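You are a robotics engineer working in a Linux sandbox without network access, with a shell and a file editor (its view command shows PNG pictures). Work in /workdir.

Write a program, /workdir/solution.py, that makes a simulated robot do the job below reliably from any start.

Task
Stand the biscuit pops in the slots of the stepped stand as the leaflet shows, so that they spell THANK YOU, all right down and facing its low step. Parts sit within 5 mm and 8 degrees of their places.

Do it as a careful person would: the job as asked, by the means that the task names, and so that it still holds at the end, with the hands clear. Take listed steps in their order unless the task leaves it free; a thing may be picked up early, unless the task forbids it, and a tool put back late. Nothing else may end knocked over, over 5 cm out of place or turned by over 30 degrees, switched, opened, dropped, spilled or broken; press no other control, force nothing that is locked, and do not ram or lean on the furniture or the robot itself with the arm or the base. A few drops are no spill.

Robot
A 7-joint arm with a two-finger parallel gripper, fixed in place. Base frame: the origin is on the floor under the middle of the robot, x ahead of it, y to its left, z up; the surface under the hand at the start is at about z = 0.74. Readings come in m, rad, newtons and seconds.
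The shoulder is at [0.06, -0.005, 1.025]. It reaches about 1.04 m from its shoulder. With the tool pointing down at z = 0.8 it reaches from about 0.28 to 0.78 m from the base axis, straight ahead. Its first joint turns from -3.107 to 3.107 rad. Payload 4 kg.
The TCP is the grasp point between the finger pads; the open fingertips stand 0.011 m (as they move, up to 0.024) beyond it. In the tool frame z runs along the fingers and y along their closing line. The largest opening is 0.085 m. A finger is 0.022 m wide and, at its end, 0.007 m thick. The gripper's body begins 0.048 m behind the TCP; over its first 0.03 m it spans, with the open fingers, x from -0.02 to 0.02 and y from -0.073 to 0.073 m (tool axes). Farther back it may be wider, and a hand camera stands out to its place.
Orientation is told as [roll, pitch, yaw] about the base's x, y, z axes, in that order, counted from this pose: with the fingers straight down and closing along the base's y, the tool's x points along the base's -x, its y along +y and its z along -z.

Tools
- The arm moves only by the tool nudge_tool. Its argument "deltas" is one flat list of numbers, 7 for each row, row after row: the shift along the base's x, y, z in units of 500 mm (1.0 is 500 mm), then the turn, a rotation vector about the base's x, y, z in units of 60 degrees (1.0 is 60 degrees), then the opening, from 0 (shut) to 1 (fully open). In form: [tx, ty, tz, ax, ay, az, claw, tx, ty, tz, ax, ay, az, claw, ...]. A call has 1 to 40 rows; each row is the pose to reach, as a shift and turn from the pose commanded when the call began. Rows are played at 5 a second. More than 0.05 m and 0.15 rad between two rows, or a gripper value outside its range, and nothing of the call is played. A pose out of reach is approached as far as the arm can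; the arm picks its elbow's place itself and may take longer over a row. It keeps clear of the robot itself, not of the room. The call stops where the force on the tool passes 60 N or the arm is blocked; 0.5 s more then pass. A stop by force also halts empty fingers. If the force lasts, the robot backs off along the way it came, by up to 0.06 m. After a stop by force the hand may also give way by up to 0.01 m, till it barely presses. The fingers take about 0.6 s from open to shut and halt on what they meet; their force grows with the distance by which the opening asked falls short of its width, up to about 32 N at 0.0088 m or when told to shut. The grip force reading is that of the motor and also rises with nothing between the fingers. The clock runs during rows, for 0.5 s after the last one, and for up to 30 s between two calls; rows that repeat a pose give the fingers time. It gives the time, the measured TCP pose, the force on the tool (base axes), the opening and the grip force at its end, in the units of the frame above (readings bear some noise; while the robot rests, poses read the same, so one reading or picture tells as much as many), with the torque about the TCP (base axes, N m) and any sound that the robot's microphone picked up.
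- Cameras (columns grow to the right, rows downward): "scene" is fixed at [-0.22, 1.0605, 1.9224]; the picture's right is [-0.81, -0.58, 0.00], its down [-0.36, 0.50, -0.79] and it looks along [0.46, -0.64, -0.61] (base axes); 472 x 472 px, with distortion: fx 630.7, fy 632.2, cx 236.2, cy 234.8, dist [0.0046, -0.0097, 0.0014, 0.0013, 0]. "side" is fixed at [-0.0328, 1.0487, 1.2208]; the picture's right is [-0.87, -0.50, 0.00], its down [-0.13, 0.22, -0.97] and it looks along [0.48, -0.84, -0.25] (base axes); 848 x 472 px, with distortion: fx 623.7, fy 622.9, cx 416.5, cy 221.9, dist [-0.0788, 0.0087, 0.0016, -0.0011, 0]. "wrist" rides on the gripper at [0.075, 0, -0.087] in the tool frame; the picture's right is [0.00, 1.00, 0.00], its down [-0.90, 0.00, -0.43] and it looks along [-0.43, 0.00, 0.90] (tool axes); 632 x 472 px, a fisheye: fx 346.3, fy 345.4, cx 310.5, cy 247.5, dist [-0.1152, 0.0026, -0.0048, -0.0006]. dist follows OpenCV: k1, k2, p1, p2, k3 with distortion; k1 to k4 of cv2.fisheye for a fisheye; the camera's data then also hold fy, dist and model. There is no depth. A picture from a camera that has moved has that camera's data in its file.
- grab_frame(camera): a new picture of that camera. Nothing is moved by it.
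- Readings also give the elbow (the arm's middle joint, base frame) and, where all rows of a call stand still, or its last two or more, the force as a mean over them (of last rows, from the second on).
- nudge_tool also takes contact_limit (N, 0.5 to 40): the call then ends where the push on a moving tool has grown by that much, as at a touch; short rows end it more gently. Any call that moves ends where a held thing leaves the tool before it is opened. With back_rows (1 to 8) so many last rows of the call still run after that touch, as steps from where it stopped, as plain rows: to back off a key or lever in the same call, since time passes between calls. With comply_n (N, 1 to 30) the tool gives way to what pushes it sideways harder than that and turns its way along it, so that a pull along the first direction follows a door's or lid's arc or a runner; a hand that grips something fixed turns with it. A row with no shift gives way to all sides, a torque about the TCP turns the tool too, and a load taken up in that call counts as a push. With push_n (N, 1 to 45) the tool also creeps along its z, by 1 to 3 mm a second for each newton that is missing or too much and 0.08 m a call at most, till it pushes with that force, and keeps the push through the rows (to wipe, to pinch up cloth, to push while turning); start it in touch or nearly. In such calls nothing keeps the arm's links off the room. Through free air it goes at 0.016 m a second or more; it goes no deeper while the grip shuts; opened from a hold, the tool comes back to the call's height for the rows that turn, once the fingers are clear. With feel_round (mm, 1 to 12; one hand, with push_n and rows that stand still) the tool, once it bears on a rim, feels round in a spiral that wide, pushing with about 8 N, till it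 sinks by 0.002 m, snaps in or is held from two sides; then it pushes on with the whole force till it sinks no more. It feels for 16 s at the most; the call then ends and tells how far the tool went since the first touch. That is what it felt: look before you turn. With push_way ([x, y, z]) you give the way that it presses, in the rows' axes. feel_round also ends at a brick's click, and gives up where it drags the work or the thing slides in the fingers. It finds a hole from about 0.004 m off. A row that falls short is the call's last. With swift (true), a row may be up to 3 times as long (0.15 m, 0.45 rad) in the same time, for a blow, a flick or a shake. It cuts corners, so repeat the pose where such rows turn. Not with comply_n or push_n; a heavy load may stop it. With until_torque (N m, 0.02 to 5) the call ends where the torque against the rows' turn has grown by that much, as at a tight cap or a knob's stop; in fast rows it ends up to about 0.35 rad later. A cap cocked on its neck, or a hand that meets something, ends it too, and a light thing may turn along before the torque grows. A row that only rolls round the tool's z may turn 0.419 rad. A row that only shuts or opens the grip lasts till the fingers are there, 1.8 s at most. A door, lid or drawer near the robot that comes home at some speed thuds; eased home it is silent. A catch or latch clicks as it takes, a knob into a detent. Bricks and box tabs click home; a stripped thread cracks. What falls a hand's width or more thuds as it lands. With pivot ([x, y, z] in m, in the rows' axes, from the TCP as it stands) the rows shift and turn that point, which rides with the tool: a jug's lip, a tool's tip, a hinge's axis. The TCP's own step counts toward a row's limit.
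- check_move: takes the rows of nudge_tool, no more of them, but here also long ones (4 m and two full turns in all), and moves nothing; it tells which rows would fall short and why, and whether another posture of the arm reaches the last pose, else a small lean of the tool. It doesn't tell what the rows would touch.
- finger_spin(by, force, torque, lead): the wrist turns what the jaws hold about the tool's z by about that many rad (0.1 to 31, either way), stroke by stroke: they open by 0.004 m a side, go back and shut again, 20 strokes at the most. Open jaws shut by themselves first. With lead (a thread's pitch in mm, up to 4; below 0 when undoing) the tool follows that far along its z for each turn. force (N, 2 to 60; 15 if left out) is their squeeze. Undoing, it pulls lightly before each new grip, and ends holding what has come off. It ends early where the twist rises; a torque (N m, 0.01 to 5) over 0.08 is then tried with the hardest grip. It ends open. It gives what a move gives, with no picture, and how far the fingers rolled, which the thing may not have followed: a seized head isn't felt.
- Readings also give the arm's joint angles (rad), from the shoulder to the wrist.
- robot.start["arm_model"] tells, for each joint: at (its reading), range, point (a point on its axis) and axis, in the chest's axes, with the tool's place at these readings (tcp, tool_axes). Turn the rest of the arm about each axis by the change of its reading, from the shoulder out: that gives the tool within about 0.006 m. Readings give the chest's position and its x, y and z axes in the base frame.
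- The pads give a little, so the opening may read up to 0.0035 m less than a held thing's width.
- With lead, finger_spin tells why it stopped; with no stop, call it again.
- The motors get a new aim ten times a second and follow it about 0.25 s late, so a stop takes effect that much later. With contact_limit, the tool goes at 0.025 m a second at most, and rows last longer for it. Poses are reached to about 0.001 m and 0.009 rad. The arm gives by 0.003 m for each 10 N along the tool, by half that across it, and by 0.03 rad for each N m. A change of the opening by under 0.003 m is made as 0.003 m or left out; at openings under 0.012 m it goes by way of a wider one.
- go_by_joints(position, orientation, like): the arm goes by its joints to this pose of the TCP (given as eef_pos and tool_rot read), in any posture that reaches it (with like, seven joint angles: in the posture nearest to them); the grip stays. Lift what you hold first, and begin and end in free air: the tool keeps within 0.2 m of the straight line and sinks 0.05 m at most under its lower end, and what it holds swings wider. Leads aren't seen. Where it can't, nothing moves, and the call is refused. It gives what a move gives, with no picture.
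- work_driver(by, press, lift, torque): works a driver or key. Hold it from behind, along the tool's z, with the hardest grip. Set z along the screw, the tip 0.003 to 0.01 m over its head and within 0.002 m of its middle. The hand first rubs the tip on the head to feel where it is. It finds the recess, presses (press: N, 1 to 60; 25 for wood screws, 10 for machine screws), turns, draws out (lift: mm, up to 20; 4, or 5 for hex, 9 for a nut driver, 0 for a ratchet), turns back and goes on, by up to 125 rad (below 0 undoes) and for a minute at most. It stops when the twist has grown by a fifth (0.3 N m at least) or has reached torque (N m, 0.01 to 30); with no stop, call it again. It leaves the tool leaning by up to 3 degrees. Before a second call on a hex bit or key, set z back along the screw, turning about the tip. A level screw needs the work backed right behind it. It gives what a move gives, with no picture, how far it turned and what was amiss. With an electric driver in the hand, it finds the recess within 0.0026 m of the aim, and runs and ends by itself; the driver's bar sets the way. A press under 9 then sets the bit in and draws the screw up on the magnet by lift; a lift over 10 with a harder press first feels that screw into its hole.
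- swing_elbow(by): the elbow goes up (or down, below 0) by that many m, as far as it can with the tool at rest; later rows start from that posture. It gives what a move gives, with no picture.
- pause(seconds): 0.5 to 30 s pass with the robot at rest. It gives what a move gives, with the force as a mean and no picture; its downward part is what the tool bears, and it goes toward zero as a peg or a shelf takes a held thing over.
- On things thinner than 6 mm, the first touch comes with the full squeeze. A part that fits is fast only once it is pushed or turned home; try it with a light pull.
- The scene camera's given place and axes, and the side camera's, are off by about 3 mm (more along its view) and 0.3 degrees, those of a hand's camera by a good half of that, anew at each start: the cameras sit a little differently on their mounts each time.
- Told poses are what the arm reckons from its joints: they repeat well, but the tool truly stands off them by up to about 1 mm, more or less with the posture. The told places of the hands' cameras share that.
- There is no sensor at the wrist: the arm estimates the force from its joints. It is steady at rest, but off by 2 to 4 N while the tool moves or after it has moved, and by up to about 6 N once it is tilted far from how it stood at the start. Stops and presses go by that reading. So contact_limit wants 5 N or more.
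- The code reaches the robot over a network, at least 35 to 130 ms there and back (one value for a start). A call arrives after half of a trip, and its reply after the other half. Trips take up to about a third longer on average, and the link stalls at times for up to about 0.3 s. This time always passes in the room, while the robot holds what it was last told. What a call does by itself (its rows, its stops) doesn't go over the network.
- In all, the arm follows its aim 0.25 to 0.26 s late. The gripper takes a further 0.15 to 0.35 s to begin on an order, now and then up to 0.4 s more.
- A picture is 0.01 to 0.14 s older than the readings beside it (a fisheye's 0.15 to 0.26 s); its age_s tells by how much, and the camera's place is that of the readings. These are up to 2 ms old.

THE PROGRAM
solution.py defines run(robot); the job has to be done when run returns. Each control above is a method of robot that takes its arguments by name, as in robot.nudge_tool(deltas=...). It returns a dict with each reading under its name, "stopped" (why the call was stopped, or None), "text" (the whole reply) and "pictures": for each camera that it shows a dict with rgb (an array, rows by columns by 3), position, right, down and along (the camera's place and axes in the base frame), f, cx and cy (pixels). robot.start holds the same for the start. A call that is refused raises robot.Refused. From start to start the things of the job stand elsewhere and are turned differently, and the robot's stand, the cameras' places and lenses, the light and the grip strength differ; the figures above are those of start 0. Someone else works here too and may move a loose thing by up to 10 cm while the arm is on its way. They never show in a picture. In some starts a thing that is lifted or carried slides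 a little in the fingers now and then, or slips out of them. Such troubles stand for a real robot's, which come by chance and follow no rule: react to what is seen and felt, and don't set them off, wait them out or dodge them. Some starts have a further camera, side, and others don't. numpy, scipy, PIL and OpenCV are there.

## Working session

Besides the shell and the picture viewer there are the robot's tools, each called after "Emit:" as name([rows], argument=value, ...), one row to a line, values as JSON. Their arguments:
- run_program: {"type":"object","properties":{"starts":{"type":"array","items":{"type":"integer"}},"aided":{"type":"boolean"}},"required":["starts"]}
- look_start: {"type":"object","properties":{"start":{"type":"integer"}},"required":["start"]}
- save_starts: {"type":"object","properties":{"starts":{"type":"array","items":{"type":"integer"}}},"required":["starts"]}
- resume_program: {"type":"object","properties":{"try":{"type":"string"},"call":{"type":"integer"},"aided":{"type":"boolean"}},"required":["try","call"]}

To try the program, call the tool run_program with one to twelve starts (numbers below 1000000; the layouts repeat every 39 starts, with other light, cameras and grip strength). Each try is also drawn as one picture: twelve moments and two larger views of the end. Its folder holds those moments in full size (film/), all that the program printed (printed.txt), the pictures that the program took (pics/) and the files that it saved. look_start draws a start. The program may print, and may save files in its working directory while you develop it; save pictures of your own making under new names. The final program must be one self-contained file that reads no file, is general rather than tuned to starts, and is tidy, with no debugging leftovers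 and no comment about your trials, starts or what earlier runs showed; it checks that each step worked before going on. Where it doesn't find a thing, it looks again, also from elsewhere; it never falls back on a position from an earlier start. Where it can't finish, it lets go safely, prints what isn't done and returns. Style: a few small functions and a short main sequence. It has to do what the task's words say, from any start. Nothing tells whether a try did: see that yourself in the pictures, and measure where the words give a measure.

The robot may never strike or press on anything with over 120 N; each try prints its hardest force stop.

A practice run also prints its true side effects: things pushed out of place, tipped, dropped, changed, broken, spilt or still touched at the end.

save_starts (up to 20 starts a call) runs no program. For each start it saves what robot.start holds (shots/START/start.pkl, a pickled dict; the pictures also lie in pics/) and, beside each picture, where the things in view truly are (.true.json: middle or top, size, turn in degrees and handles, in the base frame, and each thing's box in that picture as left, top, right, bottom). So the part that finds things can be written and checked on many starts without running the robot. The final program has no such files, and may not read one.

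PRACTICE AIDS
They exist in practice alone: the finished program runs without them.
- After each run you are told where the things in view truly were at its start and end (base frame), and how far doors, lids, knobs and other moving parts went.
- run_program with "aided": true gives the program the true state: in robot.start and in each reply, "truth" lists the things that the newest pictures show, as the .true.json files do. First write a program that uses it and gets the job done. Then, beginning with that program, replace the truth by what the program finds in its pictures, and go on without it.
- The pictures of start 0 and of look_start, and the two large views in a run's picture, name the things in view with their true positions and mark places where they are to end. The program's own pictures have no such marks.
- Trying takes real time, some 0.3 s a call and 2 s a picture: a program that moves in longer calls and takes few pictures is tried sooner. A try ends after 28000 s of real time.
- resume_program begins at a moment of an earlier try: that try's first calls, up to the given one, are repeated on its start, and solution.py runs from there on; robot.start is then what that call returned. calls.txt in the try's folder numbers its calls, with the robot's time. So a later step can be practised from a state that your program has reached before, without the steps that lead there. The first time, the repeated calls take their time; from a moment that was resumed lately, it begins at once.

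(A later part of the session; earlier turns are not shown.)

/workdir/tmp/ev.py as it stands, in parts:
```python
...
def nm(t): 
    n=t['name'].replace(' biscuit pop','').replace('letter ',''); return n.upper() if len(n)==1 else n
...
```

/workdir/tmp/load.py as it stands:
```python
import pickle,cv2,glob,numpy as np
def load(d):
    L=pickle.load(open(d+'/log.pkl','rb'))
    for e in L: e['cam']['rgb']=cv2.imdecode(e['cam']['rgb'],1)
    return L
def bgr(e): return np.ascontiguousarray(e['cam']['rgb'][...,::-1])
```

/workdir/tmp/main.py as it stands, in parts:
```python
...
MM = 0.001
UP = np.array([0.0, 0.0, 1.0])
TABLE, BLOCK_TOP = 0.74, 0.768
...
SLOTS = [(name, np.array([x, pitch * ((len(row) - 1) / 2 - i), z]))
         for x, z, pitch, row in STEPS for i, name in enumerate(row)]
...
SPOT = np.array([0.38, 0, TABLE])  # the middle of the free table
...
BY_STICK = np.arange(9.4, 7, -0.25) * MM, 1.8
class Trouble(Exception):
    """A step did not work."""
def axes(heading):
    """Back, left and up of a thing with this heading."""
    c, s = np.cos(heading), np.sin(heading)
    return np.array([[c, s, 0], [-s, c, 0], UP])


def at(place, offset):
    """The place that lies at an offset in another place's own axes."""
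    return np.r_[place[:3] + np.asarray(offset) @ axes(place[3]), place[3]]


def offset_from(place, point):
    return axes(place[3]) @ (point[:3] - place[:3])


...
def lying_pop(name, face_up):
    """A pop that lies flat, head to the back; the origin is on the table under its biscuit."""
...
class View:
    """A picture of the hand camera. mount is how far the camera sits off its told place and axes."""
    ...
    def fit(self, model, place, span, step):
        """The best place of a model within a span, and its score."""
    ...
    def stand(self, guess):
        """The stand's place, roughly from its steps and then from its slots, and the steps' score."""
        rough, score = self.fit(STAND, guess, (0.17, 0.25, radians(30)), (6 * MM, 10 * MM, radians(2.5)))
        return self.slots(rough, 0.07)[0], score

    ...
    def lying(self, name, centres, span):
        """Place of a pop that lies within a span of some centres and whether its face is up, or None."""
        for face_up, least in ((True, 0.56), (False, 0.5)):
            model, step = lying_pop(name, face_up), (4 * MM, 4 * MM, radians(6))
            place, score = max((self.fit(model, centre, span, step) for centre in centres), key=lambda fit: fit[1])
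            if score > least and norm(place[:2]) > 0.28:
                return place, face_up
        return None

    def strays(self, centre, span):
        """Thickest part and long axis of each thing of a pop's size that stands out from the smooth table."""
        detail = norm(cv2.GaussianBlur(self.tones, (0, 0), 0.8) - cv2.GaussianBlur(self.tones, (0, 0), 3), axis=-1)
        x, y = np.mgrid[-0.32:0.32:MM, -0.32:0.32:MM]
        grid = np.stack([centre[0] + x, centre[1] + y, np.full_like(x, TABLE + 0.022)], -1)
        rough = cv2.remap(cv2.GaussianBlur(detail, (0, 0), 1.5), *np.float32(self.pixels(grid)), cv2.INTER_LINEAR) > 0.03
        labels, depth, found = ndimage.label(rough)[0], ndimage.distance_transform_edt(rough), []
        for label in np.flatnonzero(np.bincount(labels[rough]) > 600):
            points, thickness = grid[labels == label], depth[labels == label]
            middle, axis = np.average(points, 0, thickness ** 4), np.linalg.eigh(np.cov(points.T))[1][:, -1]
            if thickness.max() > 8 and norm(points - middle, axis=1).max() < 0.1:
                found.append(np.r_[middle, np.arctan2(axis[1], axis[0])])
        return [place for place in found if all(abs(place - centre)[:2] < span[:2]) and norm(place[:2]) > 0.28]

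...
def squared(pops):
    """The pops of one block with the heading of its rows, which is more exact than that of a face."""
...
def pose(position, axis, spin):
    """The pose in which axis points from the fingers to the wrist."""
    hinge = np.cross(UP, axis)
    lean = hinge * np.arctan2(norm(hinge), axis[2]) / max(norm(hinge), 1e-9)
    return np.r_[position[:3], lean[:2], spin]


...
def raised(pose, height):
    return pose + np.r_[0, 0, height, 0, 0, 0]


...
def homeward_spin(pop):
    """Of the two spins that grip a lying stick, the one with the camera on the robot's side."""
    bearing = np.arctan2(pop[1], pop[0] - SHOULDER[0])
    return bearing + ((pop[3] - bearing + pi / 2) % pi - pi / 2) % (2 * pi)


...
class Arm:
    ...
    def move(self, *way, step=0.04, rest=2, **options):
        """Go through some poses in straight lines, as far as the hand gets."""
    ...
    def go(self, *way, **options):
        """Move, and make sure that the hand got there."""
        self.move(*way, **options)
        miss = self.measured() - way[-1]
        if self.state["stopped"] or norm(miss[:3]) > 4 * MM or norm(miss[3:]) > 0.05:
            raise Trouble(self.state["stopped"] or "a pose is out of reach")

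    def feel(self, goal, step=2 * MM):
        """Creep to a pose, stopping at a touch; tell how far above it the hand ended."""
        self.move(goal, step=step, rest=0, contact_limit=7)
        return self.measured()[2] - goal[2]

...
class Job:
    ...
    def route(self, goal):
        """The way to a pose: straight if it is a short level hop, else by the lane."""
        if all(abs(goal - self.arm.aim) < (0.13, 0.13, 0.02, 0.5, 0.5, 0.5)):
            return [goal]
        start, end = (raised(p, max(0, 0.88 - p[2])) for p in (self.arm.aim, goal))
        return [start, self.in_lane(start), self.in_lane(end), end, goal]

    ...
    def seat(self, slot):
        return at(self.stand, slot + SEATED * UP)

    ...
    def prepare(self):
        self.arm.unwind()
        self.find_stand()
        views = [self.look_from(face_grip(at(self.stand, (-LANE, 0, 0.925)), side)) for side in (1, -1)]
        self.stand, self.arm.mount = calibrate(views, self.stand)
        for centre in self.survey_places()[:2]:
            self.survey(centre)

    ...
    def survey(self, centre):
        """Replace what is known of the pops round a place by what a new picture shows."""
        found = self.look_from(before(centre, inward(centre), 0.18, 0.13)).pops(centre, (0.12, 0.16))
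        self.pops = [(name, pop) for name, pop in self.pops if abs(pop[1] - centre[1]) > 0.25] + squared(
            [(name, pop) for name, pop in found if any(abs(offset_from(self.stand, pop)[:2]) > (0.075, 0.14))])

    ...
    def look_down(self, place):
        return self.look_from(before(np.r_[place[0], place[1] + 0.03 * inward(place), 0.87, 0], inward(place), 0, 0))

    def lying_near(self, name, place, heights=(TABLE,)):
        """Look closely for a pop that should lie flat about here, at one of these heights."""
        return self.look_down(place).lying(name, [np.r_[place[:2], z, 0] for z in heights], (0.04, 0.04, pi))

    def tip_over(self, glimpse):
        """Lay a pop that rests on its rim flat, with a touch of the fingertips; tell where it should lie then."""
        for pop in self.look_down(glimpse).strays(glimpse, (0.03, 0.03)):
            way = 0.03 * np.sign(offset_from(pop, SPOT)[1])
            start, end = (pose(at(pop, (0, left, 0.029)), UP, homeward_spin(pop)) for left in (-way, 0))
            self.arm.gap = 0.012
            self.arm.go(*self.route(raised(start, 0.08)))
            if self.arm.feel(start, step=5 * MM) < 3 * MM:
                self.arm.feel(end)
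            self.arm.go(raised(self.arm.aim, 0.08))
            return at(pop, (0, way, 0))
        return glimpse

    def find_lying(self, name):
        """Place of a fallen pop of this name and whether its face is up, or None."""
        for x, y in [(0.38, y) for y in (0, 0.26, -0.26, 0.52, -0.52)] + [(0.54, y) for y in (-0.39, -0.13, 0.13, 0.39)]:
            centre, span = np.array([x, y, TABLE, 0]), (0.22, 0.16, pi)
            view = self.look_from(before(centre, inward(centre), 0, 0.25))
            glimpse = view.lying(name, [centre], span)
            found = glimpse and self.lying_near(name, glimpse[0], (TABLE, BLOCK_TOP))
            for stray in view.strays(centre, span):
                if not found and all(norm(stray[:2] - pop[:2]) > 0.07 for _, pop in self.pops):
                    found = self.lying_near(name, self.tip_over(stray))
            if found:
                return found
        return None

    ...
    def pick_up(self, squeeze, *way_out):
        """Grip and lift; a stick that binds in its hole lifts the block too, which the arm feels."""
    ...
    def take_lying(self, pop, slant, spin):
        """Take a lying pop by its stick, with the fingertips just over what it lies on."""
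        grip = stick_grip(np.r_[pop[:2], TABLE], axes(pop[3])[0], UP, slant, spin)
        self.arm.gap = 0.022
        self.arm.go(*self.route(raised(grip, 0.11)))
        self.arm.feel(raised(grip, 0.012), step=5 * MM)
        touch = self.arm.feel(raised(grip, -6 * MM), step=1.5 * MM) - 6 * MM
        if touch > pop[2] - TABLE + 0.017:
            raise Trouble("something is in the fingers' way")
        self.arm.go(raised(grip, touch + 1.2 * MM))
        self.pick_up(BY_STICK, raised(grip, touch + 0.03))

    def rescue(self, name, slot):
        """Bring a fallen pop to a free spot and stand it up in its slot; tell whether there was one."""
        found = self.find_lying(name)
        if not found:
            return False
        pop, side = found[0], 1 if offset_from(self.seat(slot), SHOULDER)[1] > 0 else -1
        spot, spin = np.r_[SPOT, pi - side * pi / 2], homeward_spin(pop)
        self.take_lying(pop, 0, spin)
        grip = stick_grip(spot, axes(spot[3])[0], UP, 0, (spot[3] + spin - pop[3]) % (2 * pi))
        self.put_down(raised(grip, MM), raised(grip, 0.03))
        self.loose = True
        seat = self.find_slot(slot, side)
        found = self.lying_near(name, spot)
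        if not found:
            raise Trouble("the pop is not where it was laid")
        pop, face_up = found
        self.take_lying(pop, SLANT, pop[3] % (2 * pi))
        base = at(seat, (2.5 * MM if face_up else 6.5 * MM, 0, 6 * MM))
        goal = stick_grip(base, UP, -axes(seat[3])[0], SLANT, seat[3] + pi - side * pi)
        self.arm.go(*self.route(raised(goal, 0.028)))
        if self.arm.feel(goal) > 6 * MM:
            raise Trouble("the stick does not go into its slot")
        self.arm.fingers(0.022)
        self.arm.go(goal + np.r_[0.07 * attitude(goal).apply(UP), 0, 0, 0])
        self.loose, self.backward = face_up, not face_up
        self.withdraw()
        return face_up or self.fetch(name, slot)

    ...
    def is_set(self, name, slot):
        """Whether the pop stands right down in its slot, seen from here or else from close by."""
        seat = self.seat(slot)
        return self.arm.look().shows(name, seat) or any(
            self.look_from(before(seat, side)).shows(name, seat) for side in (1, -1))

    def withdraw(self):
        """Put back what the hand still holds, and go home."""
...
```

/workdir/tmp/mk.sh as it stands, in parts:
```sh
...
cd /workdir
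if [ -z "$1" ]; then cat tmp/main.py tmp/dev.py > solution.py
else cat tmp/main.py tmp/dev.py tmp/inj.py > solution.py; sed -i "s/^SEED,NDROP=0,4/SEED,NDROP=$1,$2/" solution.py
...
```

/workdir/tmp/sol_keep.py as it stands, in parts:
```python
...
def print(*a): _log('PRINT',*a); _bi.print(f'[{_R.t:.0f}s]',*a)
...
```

Emit:
run_program(starts=[16,18], aided=true)

```text
start 16: the program ran to its end; ended at 660 s after 353 calls; force stops 0; side effects: none; picture: runs/031_start16/film.png
truly, at the start (base frame, m): stepped stand middle [0.641, -0.059, 0.795], turned -92.0 degrees; teddy biscuit pop middle [0.671, 0.259, 0.794], turned -95.0 degrees; flower biscuit pop middle [0.703, -0.411, 0.793], turned -83.0 degrees; teddy biscuit pop middle [0.617, -0.333, 0.794], turned -83.0 degrees; letter t biscuit pop middle [0.591, 0.237, 0.794], turned -95.0 degrees; letter h biscuit pop middle [0.659, 0.143, 0.794], turned -95.0 degrees; letter a biscuit pop middle [0.688, -0.295, 0.794], turned -83.0 degrees; letter n biscuit pop middle [0.623, -0.391, 0.794], turned -83.0 degrees; letter k biscuit pop middle [0.675, 0.317, 0.794], turned -95.0 degrees; heart biscuit pop middle [0.598, 0.295, 0.793], turned -95.0 degrees; letter y biscuit pop middle [0.609, -0.276, 0.794], turned -83.0 degrees; letter o biscuit pop middle [0.664, 0.201, 0.794], turned -95.0 degrees; letter u biscuit pop middle [0.586, 0.179, 0.794], turned -95.0 degrees; heart biscuit pop middle [0.696, -0.353, 0.793], turned -83.0 degrees; drying block middle [0.633, 0.233, 0.754], turned -95.0 degrees
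truly, at the end (base frame, m): stepped stand middle [0.641, -0.059, 0.795], turned -92.0 degrees; teddy biscuit pop middle [0.686, -0.14, 0.876], turned -92.0 degrees; flower biscuit pop middle [0.688, -0.06, 0.875], turned -92.0 degrees; teddy biscuit pop middle [0.69, 0.018, 0.876], turned -91.0 degrees; letter t biscuit pop middle [0.64, 0.049, 0.836], turned -92.0 degrees; letter h biscuit pop middle [0.639, -0.005, 0.836], turned -92.0 degrees; letter a biscuit pop middle [0.637, -0.06, 0.836], turned -92.0 degrees; letter n biscuit pop middle [0.636, -0.113, 0.836], turned -92.0 degrees; letter k biscuit pop middle [0.635, -0.167, 0.836], turned -92.0 degrees; heart biscuit pop middle [0.587, -0.166, 0.795], turned -92.0 degrees; letter y biscuit pop middle [0.589, -0.003, 0.796], turned -92.0 degrees; letter o biscuit pop middle [0.587, -0.058, 0.796], turned -92.0 degrees; letter u biscuit pop middle [0.586, -0.112, 0.796], turned -92.0 degrees; heart biscuit pop middle [0.591, 0.051, 0.795], turned -92.0 degrees
[171s] T: stopped in row 3: the held thing left the tool; the commanded pose is now the measured one
[653s] All pops stand in their slots.

start 18: the program ran to its end; ended at 1033 s after 469 calls; force stops 0; side effects: none; picture: runs/031_start18/film.png
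truly, at the start (base frame, m): stepped stand middle [0.599, -0.067, 0.795], turned -85.0 degrees; teddy biscuit pop middle [0.643, 0.26, 0.794], turned -83.0 degrees; flower biscuit pop middle [0.64, -0.42, 0.793], turned -90.0 degrees; teddy biscuit pop middle [0.563, -0.333, 0.794], turned -90.0 degrees; letter t biscuit pop middle [0.57, 0.222, 0.794], turned -83.0 degrees; letter h biscuit pop middle [0.657, 0.145, 0.794], turned -83.0 degrees; letter a biscuit pop middle [0.638, -0.304, 0.794], turned -90.0 degrees; letter n biscuit pop middle [0.563, -0.391, 0.794], turned -90.0 degrees; letter k biscuit pop middle [0.634, 0.318, 0.794], turned -83.0 degrees; heart biscuit pop middle [0.564, 0.279, 0.793], turned -83.0 degrees; letter y biscuit pop middle [0.562, -0.275, 0.794], turned -90.0 degrees; letter o biscuit pop middle [0.649, 0.203, 0.794], turned -83.0 degrees; letter u biscuit pop middle [0.578, 0.164, 0.794], turned -83.0 degrees; heart biscuit pop middle [0.639, -0.362, 0.793], turned -90.0 degrees; pop display leaflet middle [0.849, -0.023, 0.873], turned -99.0 degrees; waiting block middle [0.604, -0.348, 0.754], turned -90.0 degrees
truly, at the end (base frame, m): stepped stand middle [0.599, -0.067, 0.795], turned -85.0 degrees; teddy biscuit pop middle [0.654, -0.143, 0.876], turned -85.0 degrees; flower biscuit pop middle [0.646, -0.063, 0.875], turned -85.0 degrees; teddy biscuit pop middle [0.638, 0.017, 0.876], turned -85.0 degrees; letter t biscuit pop middle [0.585, 0.04, 0.836], turned -85.0 degrees; letter h biscuit pop middle [0.59, -0.013, 0.836], turned -85.0 degrees; letter a biscuit pop middle [0.596, -0.067, 0.836], turned -85.0 degrees; letter n biscuit pop middle [0.6, -0.121, 0.836], turned -85.0 degrees; letter k biscuit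 pop middle [0.606, -0.175, 0.836], turned -85.0 degrees; heart biscuit pop middle [0.513, -0.17, 0.745], turned 179.0 degrees; letter y biscuit pop middle [0.541, -0.018, 0.796], turned -85.0 degrees; letter o biscuit pop middle [0.546, -0.072, 0.796], turned -85.0 degrees; letter u biscuit pop middle [0.55, -0.124, 0.796], turned -85.0 degrees; heart biscuit pop middle [0.536, 0.036, 0.795], turned -85.0 degrees; drying block middle [0.611, 0.227, 0.754], turned -83.0 degrees
[422s] U: stopped in row 12: the held thing left the tool; the commanded pose is now the measured one
[613s] heart: stopped in row 17: the held thing left the tool; the commanded pose is now the measured one
[728s] heart: something is in the fingers' way
[846s] heart: something is in the fingers' way
[916s] heart: something is in the fingers' way
[986s] heart: something is in the fingers' way
[1021s] Not in place: heart
```

```bash
cd /workdir && grep -n "PRINT\|LYING\|FEEL take\|take_lying\|feel" runs/031_start18/out.txt | sed -n '/heart: stopped/,$p' | cut -c1-200 | head -50; cat > tmp/e6.py <<'E'
from ev import *
L=load('runs/031_start18')
sel=[e for e in L if 'look_down' in e['tag']]
print([e['n'] for e in sel])
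for e in sel[-4:]:
    print([t for t in e['truth'] if 'heart' in t['name'] and t['tilt']>20])
cv2.imwrite('tmp/e1.png',np.hstack([bgr(sel[-4]),bgr(sel[-1])]))
E
python3 tmp/e6.py
```

```text
460:PRINT heart: stopped in row 17: the held thing left the tool; the commanded pose is now the measured one
476:LYING 0.44 [ 0.517  -0.1036  0.74    1.4923]
477:LYING 0.37 [ 0.5968 -0.1253  0.74    2.3431]
481:LYING 0.32 [ 0.29    0.3879  0.74   -1.4006]
482:LYING 0.36 [ 0.2941  0.4085  0.74   -1.1846]
486:LYING 0.77 [ 0.5122 -0.1965  0.74   -1.6166]
489:LYING 0.54 [ 0.5127 -0.197   0.74   -1.6101]
490:LYING 0.39 [ 0.5293 -0.2437  0.768   1.8915]
491:LYING 0.35 [ 0.4975 -0.1695  0.74    1.5577]
492:LYING 0.33 [ 0.5116 -0.2294  0.768   3.0696]
496:LYING 0.3 [ 0.3541  0.6423  0.74   -1.3941]
497:LYING 0.36 [0.3505 0.5623 0.74   1.5708]
501:LYING 0.45 [ 0.1836 -0.529   0.74    0.0262]
502:LYING 0.4 [ 0.4644 -0.67    0.74    1.898 ]
505:LYING 0.39 [ 0.6755 -0.3988  0.74    1.5119]
506:LYING 0.38 [ 0.6272 -0.5404  0.74    1.898 ]
509:LYING 0.73 [ 0.5117 -0.1962  0.74   -1.597 ]
512:LYING 0.59 [ 0.5125 -0.1968  0.74   -1.6101]
513:LYING 0.39 [ 0.5336 -0.2412  0.768   1.7737]
515:  #355 t726.2 feel 20 p [0.5152, -0.1445, 0.8188] F [2.5, -2.5, -0.3] T [0.24, 0.22, 0.15] o 0.0224 0.0 j [-0.62, 0.73, -0.49, 1.7, 0.44, 0.82, 1.46] stopped in row 14: the force on the tool chang
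516:FEEL take_lying 42.8
517:  #356 t727.9 feel 20 p [0.5143, -0.1454, 0.8173] F [1.9, -2.8, 0.7] T [0.2, 0.09, 0.14] o 0.0224 0.6 j [-0.62, 0.73, -0.49, 1.71, 0.44, 0.81, 1.46] stopped in row 5: the force on the tool changed
518:FEEL take_lying 59.3
519:PRINT heart: something is in the fingers' way
536:LYING 0.45 [ 0.5161 -0.1027  0.74    1.5119]
537:LYING 0.35 [ 0.5875 -0.055   0.74    2.3693]
541:LYING 0.33 [ 0.2892  0.3897  0.74   -1.4203]
542:LYING 0.35 [ 0.2956  0.4062  0.74   -1.2108]
546:LYING 0.76 [ 0.5122 -0.1965  0.74   -1.6166]
549:LYING 0.55 [ 0.5127 -0.197   0.74   -1.6101]
550:LYING 0.39 [ 0.5366 -0.2154  0.768   1.6428]
551:LYING 0.35 [ 0.4972 -0.1705  0.74    1.5512]
552:LYING 0.33 [ 0.5119 -0.231   0.768  -3.1809]
556:LYING 0.31 [ 0.5958  0.5967  0.74   -1.5839]
557:LYING 0.37 [0.3502 0.5623 0.74   1.5773]
561:LYING 0.47 [ 0.1837 -0.5275  0.74    0.0654]
562:LYING 0.42 [ 0.4635 -0.6697  0.74    1.8784]
565:LYING 0.39 [ 0.6755 -0.3986  0.74    1.5053]
566:LYING 0.41 [ 0.6266 -0.5411  0.74    1.8719]
569:LYING 0.74 [ 0.5115 -0.1962  0.74   -1.597 ]
572:LYING 0.57 [ 0.5125 -0.1969  0.74   -1.597 ]
573:LYING 0.41 [ 0.5375 -0.2085  0.768   1.6101]
575:  #391 t844.3 feel 20 p [0.5141, -0.1466, 0.8168] F [0.8, -3.0, 1.1] T [0.21, 0.23, 0.09] o 0.0224 0.3 j [-0.62, 0.73, -0.48, 1.71, 0.43, 0.8, 1.49] stopped in row 14: the force on the tool change
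576:FEEL take_lying 40.8
577:  #392 t845.6 feel 20 p [0.5134, -0.1461, 0.8168] F [1.1, -3.4, 0.5] T [0.26, 0.22, 0.1] o 0.0224 0.2 j [-0.62, 0.73, -0.48, 1.71, 0.43, 0.8, 1.49] stopped in row 4: the force on the tool changed 
578:FEEL take_lying 58.8
579:PRINT heart: something is in the fingers' way
596:LYING 0.44 [ 0.5176 -0.1033  0.74    1.4792]
597:LYING 0.35 [ 0.5168 -0.098   0.74    1.4726]
601:LYING 0.31 [ 0.2848  0.3777  0.74   -1.5119]
[243, 245, 251, 279, 341, 353, 377, 389, 413, 437]
[{'name': 'heart biscuit pop', 'centre': [0.513, -0.17, 0.745], 'size': [0.045, 0.009, 0.094], 'yaw': 179.0, 'tilt': 90, 'foot_top_z': [0.74, 0.749]}]
[{'name': 'heart biscuit pop', 'centre': [0.513, -0.17, 0.745], 'size': [0.045, 0.009, 0.094], 'yaw': 179.0, 'tilt': 90, 'foot_top_z': [0.74, 0.749]}]
[{'name': 'heart biscuit pop', 'centre': [0.513, -0.17, 0.745], 'size': [0.045, 0.009, 0.094], 'yaw': 179.0, 'tilt': 90, 'foot_top_z': [0.74, 0.749]}]
[{'name': 'heart biscuit pop', 'centre': [0.513, -0.17, 0.745], 'size': [0.045, 0.009, 0.094], 'yaw': 179.0, 'tilt': 90, 'foot_top_z': [0.74, 0.749]}]
```

View /workdir/tmp/e1.png

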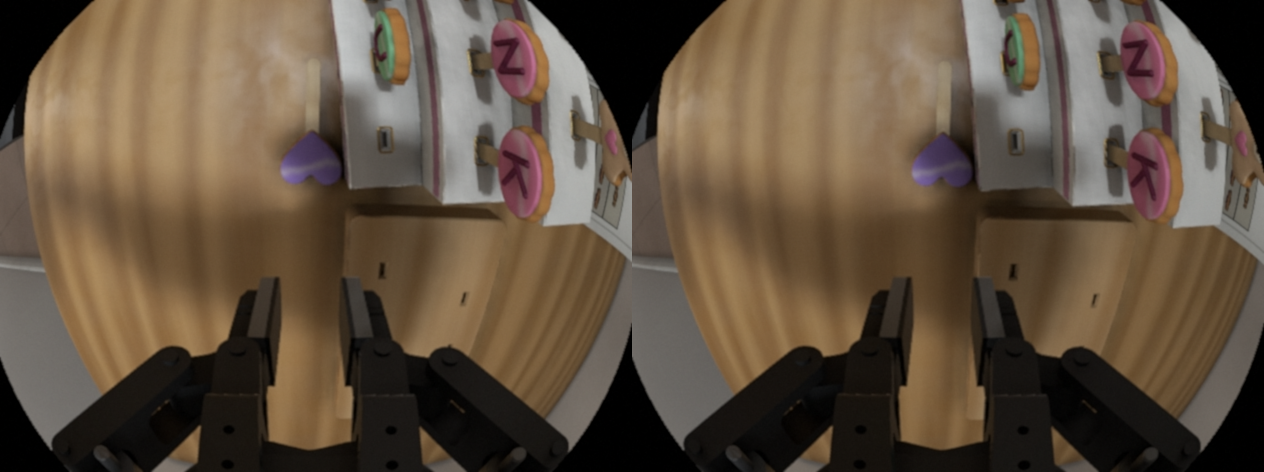

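```bash
cd /workdir && python3 - <<'E'
s=open('tmp/main.py').read()
def rep(a,b,n=1):
    global s
    assert s.count(a)==n,(a,s.count(a)); s=s.replace(a,b)
a=s.index("    def tip_over(self"); b=s.index("    def find_lying(self")
s=s[:a]+'''    def touch_down(self, goal, early):
        """Lower the hand towards a pose; give the pose in which it touched, which may be so much too early."""
        self.arm.go(*self.route(raised(goal, 0.116)))
        height = self.arm.feel(raised(goal, 0.018), step=5 * MM) + 0.018
        if height < early + 0.021:
            height = self.arm.feel(goal, step=1.5 * MM)
        if height > early:
            raise Trouble("something is in the fingers' way")
        return raised(goal, height)

    def brush(self, place, way):
        """Set the fingertips down at a place, or lightly on the biscuit there, and draw them a way along."""
        self.arm.gap = 0.012
        start = raised(self.touch_down(pose(place[:3] + 0.024 * UP, UP, homeward_spin(place)), 0.012), -2 * MM)
        end = start + np.r_[way, 0, 0, 0]
        self.arm.go(start, end, raised(end, 0.03), step=8 * MM)

    def tip_over(self, glimpse):
        """Lay a pop flat that rests on its rim; tell where it should lie then."""
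        for pop in self.look_down(glimpse).strays(glimpse, (0.03, 0.03)):
            way = 0.03 * np.sign(offset_from(pop, SPOT)[1]) * axes(pop[3])[1]
            self.brush(pop + np.r_[7 * MM * UP - way, 0], way)
            return pop[:3] + way
        return glimpse

    def pull_clear(self, name, pop):
        """Draw a lying pop out if it is too near the stand or a block for the hand; give its place."""
        things = [self.seat(slot) for _, slot in SLOTS] + [place for _, place in self.pops]
        near = [thing[0] for thing in things if norm((thing - at(pop, (-0.041, 0, 0)))[:2]) < 0.08]
        if not near or pop[0] > min(near):
            return pop
        way = np.array([-0.07, 0, 0])
        self.brush(np.r_[pop[:3] + 3 * MM * UP, self.stand[3]], way)
        return self.lying_there(name, pop[:3] + 0.7 * way)[0]

'''+s[b:]
rep('''    def touch_down(self''','''    def lying_there(self, name, place):
        found = self.lying_near(name, place)
        if not found:
            raise Trouble("the pop is not where it was laid")
        return found

    def touch_down(self''')
rep('''        self.arm.go(*self.route(raised(grip, 0.11)))
        self.arm.feel(raised(grip, 0.012), step=5 * MM)
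        touch = self.arm.feel(raised(grip, -6 * MM), step=1.5 * MM) - 6 * MM
        if touch > pop[2] - TABLE + 0.017:
            raise Trouble("something is in the fingers' way")
        self.arm.go(raised(grip, touch + 1.2 * MM))
        self.pick_up(BY_STICK, raised(grip, touch + 0.03))
''','''        touch = self.touch_down(raised(grip, -6 * MM), pop[2] - TABLE + 0.023)
        self.arm.go(raised(touch, 1.2 * MM))
        self.pick_up(BY_STICK, raised(touch, 0.03))
''')
rep('''        pop, side = found[0], 1 if''','''        pop, side = self.pull_clear(name, found[0]), 1 if''')
rep('''        found = self.lying_near(name, spot)
        if not found:
            raise Trouble("the pop is not where it was laid")
        pop, face_up = found
''','''        pop, face_up = self.lying_there(name, spot)
''')
rep("self.pops = [(name, pop) for name, pop in self.pops if abs(pop[1] - centre[1]) > 0.25] + squared(",
    "self.pops = [(name if abs(pop[1] - centre[1]) > 0.25 else None, pop) for name, pop in self.pops] + squared(")
open('tmp/main.py','w').write(s)
E
cat > tmp/res.py <<'E'

def _dev(robot):
    job=Job(robot); job.arm.move(raised(job.arm.aim,0.03)); job.prepare()
    for k in WHICH:
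        try: print(job.rescue(*SLOTS[k]),job.is_set(*SLOTS[k]))
        except Trouble as t: print(t)
    job.withdraw()
WHICH=[12]
E
cat tmp/main.py tmp/dev.py tmp/res.py > solution.py; grep -n "" runs/031_start18/calls.txt | sed -n '322,332p' | cut -c1-140
cat > tmp/e7.py <<'E'
from ev import *
rows=[]
for r in sorted(glob.glob('runs/02[369]*')+glob.glob('runs/03[0-9]*')):
    if not os.path.exists(r+'/log.pkl'): continue
    for i,e in enumerate(pickle.load(open(r+'/log.pkl','rb'))):
        if 'look_down' not in e['tag']: continue
        e['cam']['rgb']=cv2.imdecode(e['cam']['rgb'],1); p=np.array(e['state']['eef_pos'])
        T=[t for t in e['truth'] if 'biscuit' in t['name'] and abs(t['tilt']-90)<4 and norm(np.array(t['centre'][:2])-p[:2])<0.08]
        if len(T)!=1: continue
        t=T[0]; v=View(e['cam'],e['mount']); z=TABLE if t['centre'][2]<0.76 else BLOCK_TOP
        sc=[v.fit(lying_pop(nm(t),f),np.r_[t['centre'][:2],z,0],(0.04,0.04,pi),(4*MM,4*MM,radians(6))) for f in (True,False)]
        rows.append((nm(t),round(float(sc[0][1]),2),round(float(sc[1][1]),2),round(norm(sc[0][0][:2]-t['centre'][:2])*1e3),round(norm(sc[1][0][:2]-t['centre'][:2])*1e3),r[5:],i))
rows.sort()
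import itertools
for n,g in itertools.groupby(rows,lambda r:r[0]): print(n,' '.join(f'{r[1]}/{r[2]}' for r in g))
E
python3 tmp/e7.py
```

```text
322:322 615.1 s nudge_tool
323:323 616.3 s nudge_tool
324:324 619.3 s nudge_tool
325:325 620.2 s go_by_joints
326:326 620.3 s grab_frame
327:327 623.6 s nudge_tool
328:328 623.7 s grab_frame
329:329 628.4 s nudge_tool
330:330 631.4 s nudge_tool
331:331 631.6 s grab_frame
332:332 634.9 s nudge_tool
A 0.4/0.77 0.42/0.78 0.81/0.44 0.81/0.44 0.82/0.44 0.84/0.44 0.85/0.36 0.85/0.39 0.85/0.45 0.85/0.45 0.85/0.45
H 0.36/0.7 0.39/0.7 0.42/0.76 0.42/0.8 0.85/0.36 0.87/0.37
K 0.35/0.83 0.38/0.84 0.38/0.85 0.4/0.73 0.4/0.81 0.41/0.76 0.41/0.77 0.8/0.42 0.82/0.37 0.82/0.4 0.83/0.32 0.83/0.39 0.83/0.41 0.84/0.38 0.87/0.41
N 0.32/0.74 0.39/0.76 0.83/0.4 0.84/0.36
O 0.41/0.87 0.43/0.85
T 0.4/0.76 0.41/0.77 0.41/0.79 0.43/0.85 0.44/0.75 0.47/0.79 0.47/0.81 0.48/0.76 0.48/0.77 0.48/0.8 0.87/0.37 0.88/0.39
U 0.44/0.82 0.6/0.24 0.64/0.32 0.76/0.39 0.84/0.43
Y 0.47/0.76 0.47/0.81 0.5/0.75
flower 0.31/0.58 0.33/0.57 0.41/0.56 0.43/0.79 0.44/0.54 0.44/0.82 0.46/0.79 0.49/0.6 0.49/0.62 0.49/0.81 0.55/0.61 0.69/0.8 0.7/0.8 0.71/0.79 0.74/0.81 0.74/0.81 0.74/0.81 0.74/0.81 0.74/0.81 0.74/0.82 0.74/0.82 0.74/0.82 0.74/0.82 0.74/0.82 0.74/0.82 0.75/0.82 0.75/0.82 0.75/0.82
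heart 0.45/0.77 0.45/0.79 0.46/0.8 0.47/0.77 0.48/0.75 0.51/0.72 0.51/0.79 0.54/0.35 0.55/0.35 0.56/0.33 0.57/0.33 0.57/0.34 0.59/0.34 0.78/0.29 0.78/0.3 0.81/0.28 0.85/0.31
teddy 0.43/0.8 0.47/0.79 0.8/0.4 0.8/0.43 0.82/0.49
```

```bash
cd /workdir && python3 - <<'E'
s=open('tmp/main.py').read()
a=s.index("        for face_up, least in ((True, 0.56)"); b=s.index("    def strays(self")
s=s[:a]+'''        step = (4 * MM, 4 * MM, radians(6))
        up, down = (max((self.fit(model, centre, span, step) for centre in centres), key=lambda fit: fit[1])
                    for model in (lying_pop(name, True), lying_pop(name, False)))
        face_up = up[1] > min(0.6, down[1])  # the bare outline also fits a pop that lies face up
        place, score = up if face_up else down
        return (place, face_up) if score > 0.5 and norm(place[:2]) > 0.28 else None

'''+s[b:]
open('tmp/main.py','w').write(s)
E
cat tmp/main.py tmp/dev.py tmp/res.py > solution.py
```

```text
(no output)
```

Emit:
resume_program(try="runs/031_start18", call=325, aided=true)

```text
start 18: the program ran to its end; ended at 870 s after 102 calls; force stops 0; side effects: none; picture: runs/032_start18/film.png
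truly, at the start (base frame, m): stepped stand middle [0.599, -0.067, 0.795], turned -85.0 degrees; teddy biscuit pop middle [0.643, 0.26, 0.794], turned -83.0 degrees; flower biscuit pop middle [0.64, -0.42, 0.793], turned -90.0 degrees; teddy biscuit pop middle [0.563, -0.333, 0.794], turned -90.0 degrees; letter t biscuit pop middle [0.57, 0.222, 0.794], turned -83.0 degrees; letter h biscuit pop middle [0.657, 0.145, 0.794], turned -83.0 degrees; letter a biscuit pop middle [0.638, -0.304, 0.794], turned -90.0 degrees; letter n biscuit pop middle [0.563, -0.391, 0.794], turned -90.0 degrees; letter k biscuit pop middle [0.634, 0.318, 0.794], turned -83.0 degrees; heart biscuit pop middle [0.564, 0.279, 0.793], turned -83.0 degrees; letter y biscuit pop middle [0.562, -0.275, 0.794], turned -90.0 degrees; letter o biscuit pop middle [0.649, 0.203, 0.794], turned -83.0 degrees; letter u biscuit pop middle [0.578, 0.164, 0.794], turned -83.0 degrees; heart biscuit pop middle [0.639, -0.362, 0.793], turned -90.0 degrees; pop display leaflet middle [0.849, -0.023, 0.873], turned -99.0 degrees; waiting block middle [0.604, -0.348, 0.754], turned -90.0 degrees
truly, at the end (base frame, m): stepped stand middle [0.599, -0.067, 0.795], turned -85.0 degrees; teddy biscuit pop middle [0.654, -0.143, 0.876], turned -85.0 degrees; flower biscuit pop middle [0.646, -0.063, 0.875], turned -85.0 degrees; teddy biscuit pop middle [0.638, 0.017, 0.876], turned -85.0 degrees; letter t biscuit pop middle [0.585, 0.04, 0.836], turned -85.0 degrees; letter h biscuit pop middle [0.59, -0.013, 0.836], turned -85.0 degrees; letter a biscuit pop middle [0.596, -0.067, 0.836], turned -85.0 degrees; letter n biscuit pop middle [0.6, -0.121, 0.836], turned -85.0 degrees; letter k biscuit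 pop middle [0.606, -0.175, 0.836], turned -85.0 degrees; heart biscuit pop middle [0.557, -0.18, 0.795], turned -85.0 degrees; letter y biscuit pop middle [0.541, -0.018, 0.796], turned -85.0 degrees; letter o biscuit pop middle [0.547, -0.072, 0.796], turned -85.0 degrees; letter u biscuit pop middle [0.551, -0.127, 0.796], turned -85.0 degrees; heart biscuit pop middle [0.536, 0.036, 0.795], turned -85.0 degrees; drying block middle [0.611, 0.227, 0.754], turned -83.0 degrees
[863s] True True
```

```bash
cd /workdir && grep -n "LYING\|FEEL\|feel\| go " runs/032_start18/out.txt | sed -n '8,34p' | cut -c1-120; cat tmp/main.py tmp/dev.py tmp/inj2.py > solution.py
```

```text
19:  #15 t658.6 go 20 p [0.3948, 0.056, 1.0083] F [3.5, -1.4, -0.5] T [0.05, 0.51, 0.23] o 0.0224 0.1 j [-0.37, 0.16, -0
20:  #16 t661.2 go 10 p [0.3793, 0.0004, 1.0183] F [1.4, 0.2, 0.2] T [-0.04, 0.13, 0.09] o 0.0224 0.0 j [-0.58, 0.1, -0.
22:LYING 0.44 [ 0.5145 -0.1025  0.74    1.525 ]
23:LYING 0.37 [ 0.5792 -0.0321  0.74   -1.597 ]
24:  #18 t672.4 go 20 p [0.4384, 0.1267, 0.9712] F [1.2, -2.6, 0.0] T [0.28, 0.17, 0.22] o 0.0224 0.0 j [0.05, 0.32, -0.
25:  #19 t675.4 go 12 p [0.5562, 0.1786, 0.8984] F [0.3, -2.9, 0.4] T [0.5, 0.03, 0.1] o 0.0224 0.2 j [0.25, 0.66, -0.17
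27:  #21 t676.9 go 3 p [0.5561, 0.1786, 0.8985] F [0.3, -2.9, 0.4] T [0.5, 0.04, 0.11] o 0.0224 0.1 j [0.25, 0.66, -0.17
29:LYING 0.4 [0.5574 0.1796 0.74   1.7213]
30:LYING 0.28 [ 0.5234  0.1222  0.74   -1.6035]
31:  #23 t680.4 go 12 p [0.3801, 0.2603, 1.0181] F [1.3, -1.4, -0.2] T [0.34, 0.04, -0.01] o 0.0224 0.0 j [0.48, 0.3, -0
33:LYING 0.32 [ 0.2896  0.3879  0.74   -1.4203]
34:LYING 0.34 [ 0.2963  0.4064  0.74   -1.1781]
35:  #25 t692.1 go 20 p [0.3797, -0.13, 1.0183] F [0.1, -0.4, 0.8] T [0.12, 0.09, 0.17] o 0.0224 0.2 j [-0.71, 0.14, -0.
36:  #26 t694.7 go 10 p [0.3796, -0.2602, 1.0176] F [1.3, -2.2, -0.6] T [0.28, 0.21, 0.38] o 0.0224 0.1 j [-0.98, 0.31, 
38:LYING 0.77 [ 0.5117 -0.1962  0.74   -1.6101]
39:LYING 0.43 [ 0.2918 -0.4072  0.74    1.2043]
40:  #28 t703.7 go 11 p [0.5118, -0.2255, 0.8988] F [0.6, -1.5, -0.7] T [0.21, 0.0, 0.04] o 0.0224 0.1 j [-0.69, 0.64, -
42:LYING 0.59 [ 0.5127 -0.1973  0.74   -1.6101]
43:LYING 0.41 [ 0.5364 -0.2154  0.768   1.6428]
44:LYING 0.32 [ 0.5337 -0.2306  0.74    1.7541]
45:LYING 0.39 [ 0.5296 -0.2239  0.768   1.8064]
46:  #30 t709.8 go 20 p [0.4919, -0.2141, 0.9557] F [0.5, -2.4, -0.3] T [0.3, 0.1, 0.22] o 0.0125 0.1 j [-0.36, 0.48, 0.
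47:  #31 t714.5 go 20 p [0.5127, -0.197, 0.8838] F [1.1, -1.7, 1.4] T [0.28, 0.13, 0.2] o 0.0125 0.1 j [0.01, 0.67, 0.69
48:  #32 t715.7 go 3 p [0.5125, -0.1969, 0.8837] F [0.8, -1.9, 1.1] T [0.32, 0.09, 0.2] o 0.0125 0.0 j [0.01, 0.66, 0.69
49:  #33 t720.3 feel 20 p [0.5122, -0.1973, 0.7851] F [1.2, -3.7, 0.1] T [0.63, 0.14, 0.17] o 0.0125 0.2 j [-0.04, 0.82,
50:FEEL touch_down 0.1
51:  #34 t723.4 feel 13 p [0.5134, -0.1968, 0.7733] F [2.6, -2.5, 0.5] T [0.35, 0.27, 0.25] o 0.0125 0.1 j [-0.05, 0.84,
```

Emit:
run_program(starts=[20,21], aided=true)

```text
start 20: the program ran to its end; ended at 1535 s after 700 calls; force stops 0; side effects: none; picture: runs/033_start20/film.png
truly, at the start (base frame, m): stepped stand middle [0.616, 0.095, 0.795], turned -103.0 degrees; teddy biscuit pop middle [0.635, 0.417, 0.794], turned -86.0 degrees; flower biscuit pop middle [0.652, -0.267, 0.793], turned -90.0 degrees; teddy biscuit pop middle [0.575, -0.18, 0.794], turned -90.0 degrees; letter t biscuit pop middle [0.56, 0.383, 0.794], turned -86.0 degrees; letter h biscuit pop middle [0.642, 0.301, 0.794], turned -86.0 degrees; letter a biscuit pop middle [0.651, -0.151, 0.794], turned -90.0 degrees; letter n biscuit pop middle [0.575, -0.238, 0.794], turned -90.0 degrees; letter k biscuit pop middle [0.63, 0.475, 0.794], turned -86.0 degrees; heart biscuit pop middle [0.557, 0.441, 0.793], turned -86.0 degrees; letter y biscuit pop middle [0.575, -0.122, 0.794], turned -90.0 degrees; letter o biscuit pop middle [0.638, 0.359, 0.794], turned -86.0 degrees; letter u biscuit pop middle [0.564, 0.325, 0.794], turned -86.0 degrees; heart biscuit pop middle [0.651, -0.209, 0.793], turned -90.0 degrees; drying block middle [0.602, 0.385, 0.754], turned -86.0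 degrees
truly, at the end (base frame, m): stepped stand middle [0.616, 0.095, 0.795], turned -103.0 degrees; teddy biscuit pop middle [0.648, 0.007, 0.876], turned -103.0 degrees; flower biscuit pop middle [0.662, 0.084, 0.875], turned -103.0 degrees; teddy biscuit pop middle [0.684, 0.16, 0.876], turned -103.0 degrees; letter t biscuit pop middle [0.638, 0.201, 0.836], turned -104.0 degrees; letter h biscuit pop middle [0.625, 0.148, 0.836], turned -103.0 degrees; letter a biscuit pop middle [0.613, 0.096, 0.836], turned -103.0 degrees; letter n biscuit pop middle [0.6, 0.043, 0.836], turned -103.0 degrees; letter k biscuit pop middle [0.588, -0.009, 0.836], turned -104.0 degrees; heart biscuit pop middle [0.38, 0.03, 0.754], turned -180.0 degrees; letter y biscuit pop middle [0.577, 0.16, 0.796], turned -103.0 degrees; letter o biscuit pop middle [0.564, 0.107, 0.796], turned -103.0 degrees; letter u biscuit pop middle [0.551, 0.054, 0.796], turned -103.0 degrees; heart biscuit pop middle [0.379, 0.028, 0.745], turned -180.0 degrees; waiting block middle [0.616, -0.195, 0.754], turned -90.0 degrees
[147s] teddy: a pose is out of reach
[280s] H: INJECTED RELEASE
[321s] found H ([0.409, 0.18], 130, np.True_) 
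[378s] H: the pop is not where it was laid
[412s] tip over [ 0.379  0.002  0.762 -1.611] [([0.379, 0.026, 0.746], -180.0, 90)]
[440s] found H ([0.379, -0.001], -89, np.True_) 
[644s] heart: INJECTED RELEASE
[696s] tip over [ 0.361 -0.201  0.762  2.528] [([0.337, -0.183, 0.754], -35.0, 77)]
[728s] heart: a pose is out of reach
[779s] tip over [ 0.36  -0.201  0.762  2.528] [([0.337, -0.183, 0.754], -35.0, 77)]
[810s] heart: stopped in row 9: the arm was blocked (forearm on something outside); the commanded pose is now the measured one
[866s] tip over [ 0.36  -0.201  0.762  2.531] [([0.337, -0.183, 0.754], -35.0, 77)]
[900s] heart: stopped in row 10: the arm was blocked (hand on something outside); the commanded pose is now the measured one
[955s] tip over [ 0.36  -0.201  0.762  2.526] [([0.337, -0.183, 0.754], -35.0, 77)]
[982s] found heart ([0.371, -0.179], -20, np.True_) 
[1040s] heart: the pop is not where it was laid
[1164s] heart: INJECTED RELEASE
[1199s] found heart ([0.447, 0.031], -115, np.True_) 
[1247s] heart: the pop is not where it was laid
[1281s] tip over [ 0.383 -0.003  0.762 -1.619] [([0.379, 0.028, 0.754], -180.0, 90), ([0.379, 0.026, 0.745], 180.0, 90)]
[1284s] found heart ([0.379, -0.001], -89, np.True_) 
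[1315s] heart: the pop is not where it was laid
[1350s] tip over [ 0.382 -0.002  0.762 -1.625] [([0.379, 0.029, 0.754], -179.0, 90), ([0.379, 0.027, 0.745], -180.0, 90)]
[1353s] found heart ([0.379, -0.001], -89, np.True_) 
[1384s] heart: the pop is not where it was laid
[1418s] tip over [ 0.382  0.001  0.762 -1.62 ] [([0.379, 0.029, 0.754], -180.0, 90), ([0.378, 0.027, 0.745], -180.0, 90)]
[1447s] found heart ([0.378, -0.0], -89, np.True_) 
[1478s] heart: the pop is not where it was laid
[1524s] Not in place: heart, heart

start 21: the program ran to its end; ended at 1369 s after 618 calls; force stops 0; side effects: none; picture: runs/033_start21/film.png
truly, at the start (base frame, m): stepped stand middle [0.676, 0.048, 0.795], turned -82.0 degrees; teddy biscuit pop middle [0.677, 0.361, 0.794], turned -107.0 degrees; flower biscuit pop middle [0.682, -0.311, 0.793], turned -87.0 degrees; teddy biscuit pop middle [0.601, -0.229, 0.794], turned -87.0 degrees; letter t biscuit pop middle [0.595, 0.355, 0.794], turned -107.0 degrees; letter h biscuit pop middle [0.643, 0.25, 0.794], turned -107.0 degrees; letter a biscuit pop middle [0.674, -0.195, 0.794], turned -87.0 degrees; letter n biscuit pop middle [0.603, -0.287, 0.794], turned -87.0 degrees; letter k biscuit pop middle [0.693, 0.417, 0.794], turned -107.0 degrees; heart biscuit pop middle [0.613, 0.411, 0.793], turned -107.0 degrees; letter y biscuit pop middle [0.596, -0.171, 0.794], turned -87.0 degrees; letter o biscuit pop middle [0.66, 0.306, 0.794], turned -107.0 degrees; letter u biscuit pop middle [0.578, 0.3, 0.794], turned -107.0 degrees; heart biscuit pop middle [0.678, -0.253, 0.793], turned -87.0 degrees; waiting block middle [0.642, -0.241, 0.754], turned -87.0 degrees
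truly, at the end (base frame, m): stepped stand middle [0.676, 0.048, 0.795], turned -82.0 degrees; teddy biscuit pop middle [0.738, -0.024, 0.876], turned -82.0 degrees; flower biscuit pop middle [0.723, 0.056, 0.875], turned -82.0 degrees; teddy biscuit pop middle [0.711, 0.134, 0.876], turned -82.0 degrees; letter t biscuit pop middle [0.656, 0.155, 0.836], turned -82.0 degrees; letter h biscuit pop middle [0.664, 0.101, 0.836], turned -82.0 degrees; letter a biscuit pop middle [0.672, 0.048, 0.836], turned -82.0 degrees; letter n biscuit pop middle [0.694, -0.003, 0.856], turned 98.0 degrees; letter k biscuit pop middle [0.688, -0.059, 0.836], turned -82.0 degrees; heart biscuit pop middle [0.608, 0.147, 0.795], turned -82.0 degrees; letter y biscuit pop middle [0.615, 0.093, 0.796], turned -82.0 degrees; letter o biscuit pop middle [0.623, 0.04, 0.796], turned -82.0 degrees; letter u biscuit pop middle [0.631, -0.013, 0.796], turned -82.0 degrees; heart biscuit pop middle [0.64, -0.066, 0.795], turned -82.0 degrees
[246s] N: INJECTED RELEASE
[280s] tip over [ 0.427 -0.012  0.762  2.372] [([0.408, 0.003, 0.755], -42.0, 77)]
[302s] found N ([0.408, -0.031], -59, np.False_) 
[411s] N: the fingers closed on nothing
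[488s] N: a pose is out of reach
[614s] found N None [('letter n', [0.694, -0.003, 0.856], 98.0, 90)]
[640s] N: the fingers closed on nothing
[716s] N: a pose is out of reach
[759s] K: INJECTED RELEASE
[801s] found K ([0.447, 0.252], 132, np.True_) 
[942s] heart: a pose is out of reach
[1106s] U: INJECTED RELEASE
[1165s] found U ([0.405, -0.258], -139, np.True_) 
[1363s] Not in place: N
```

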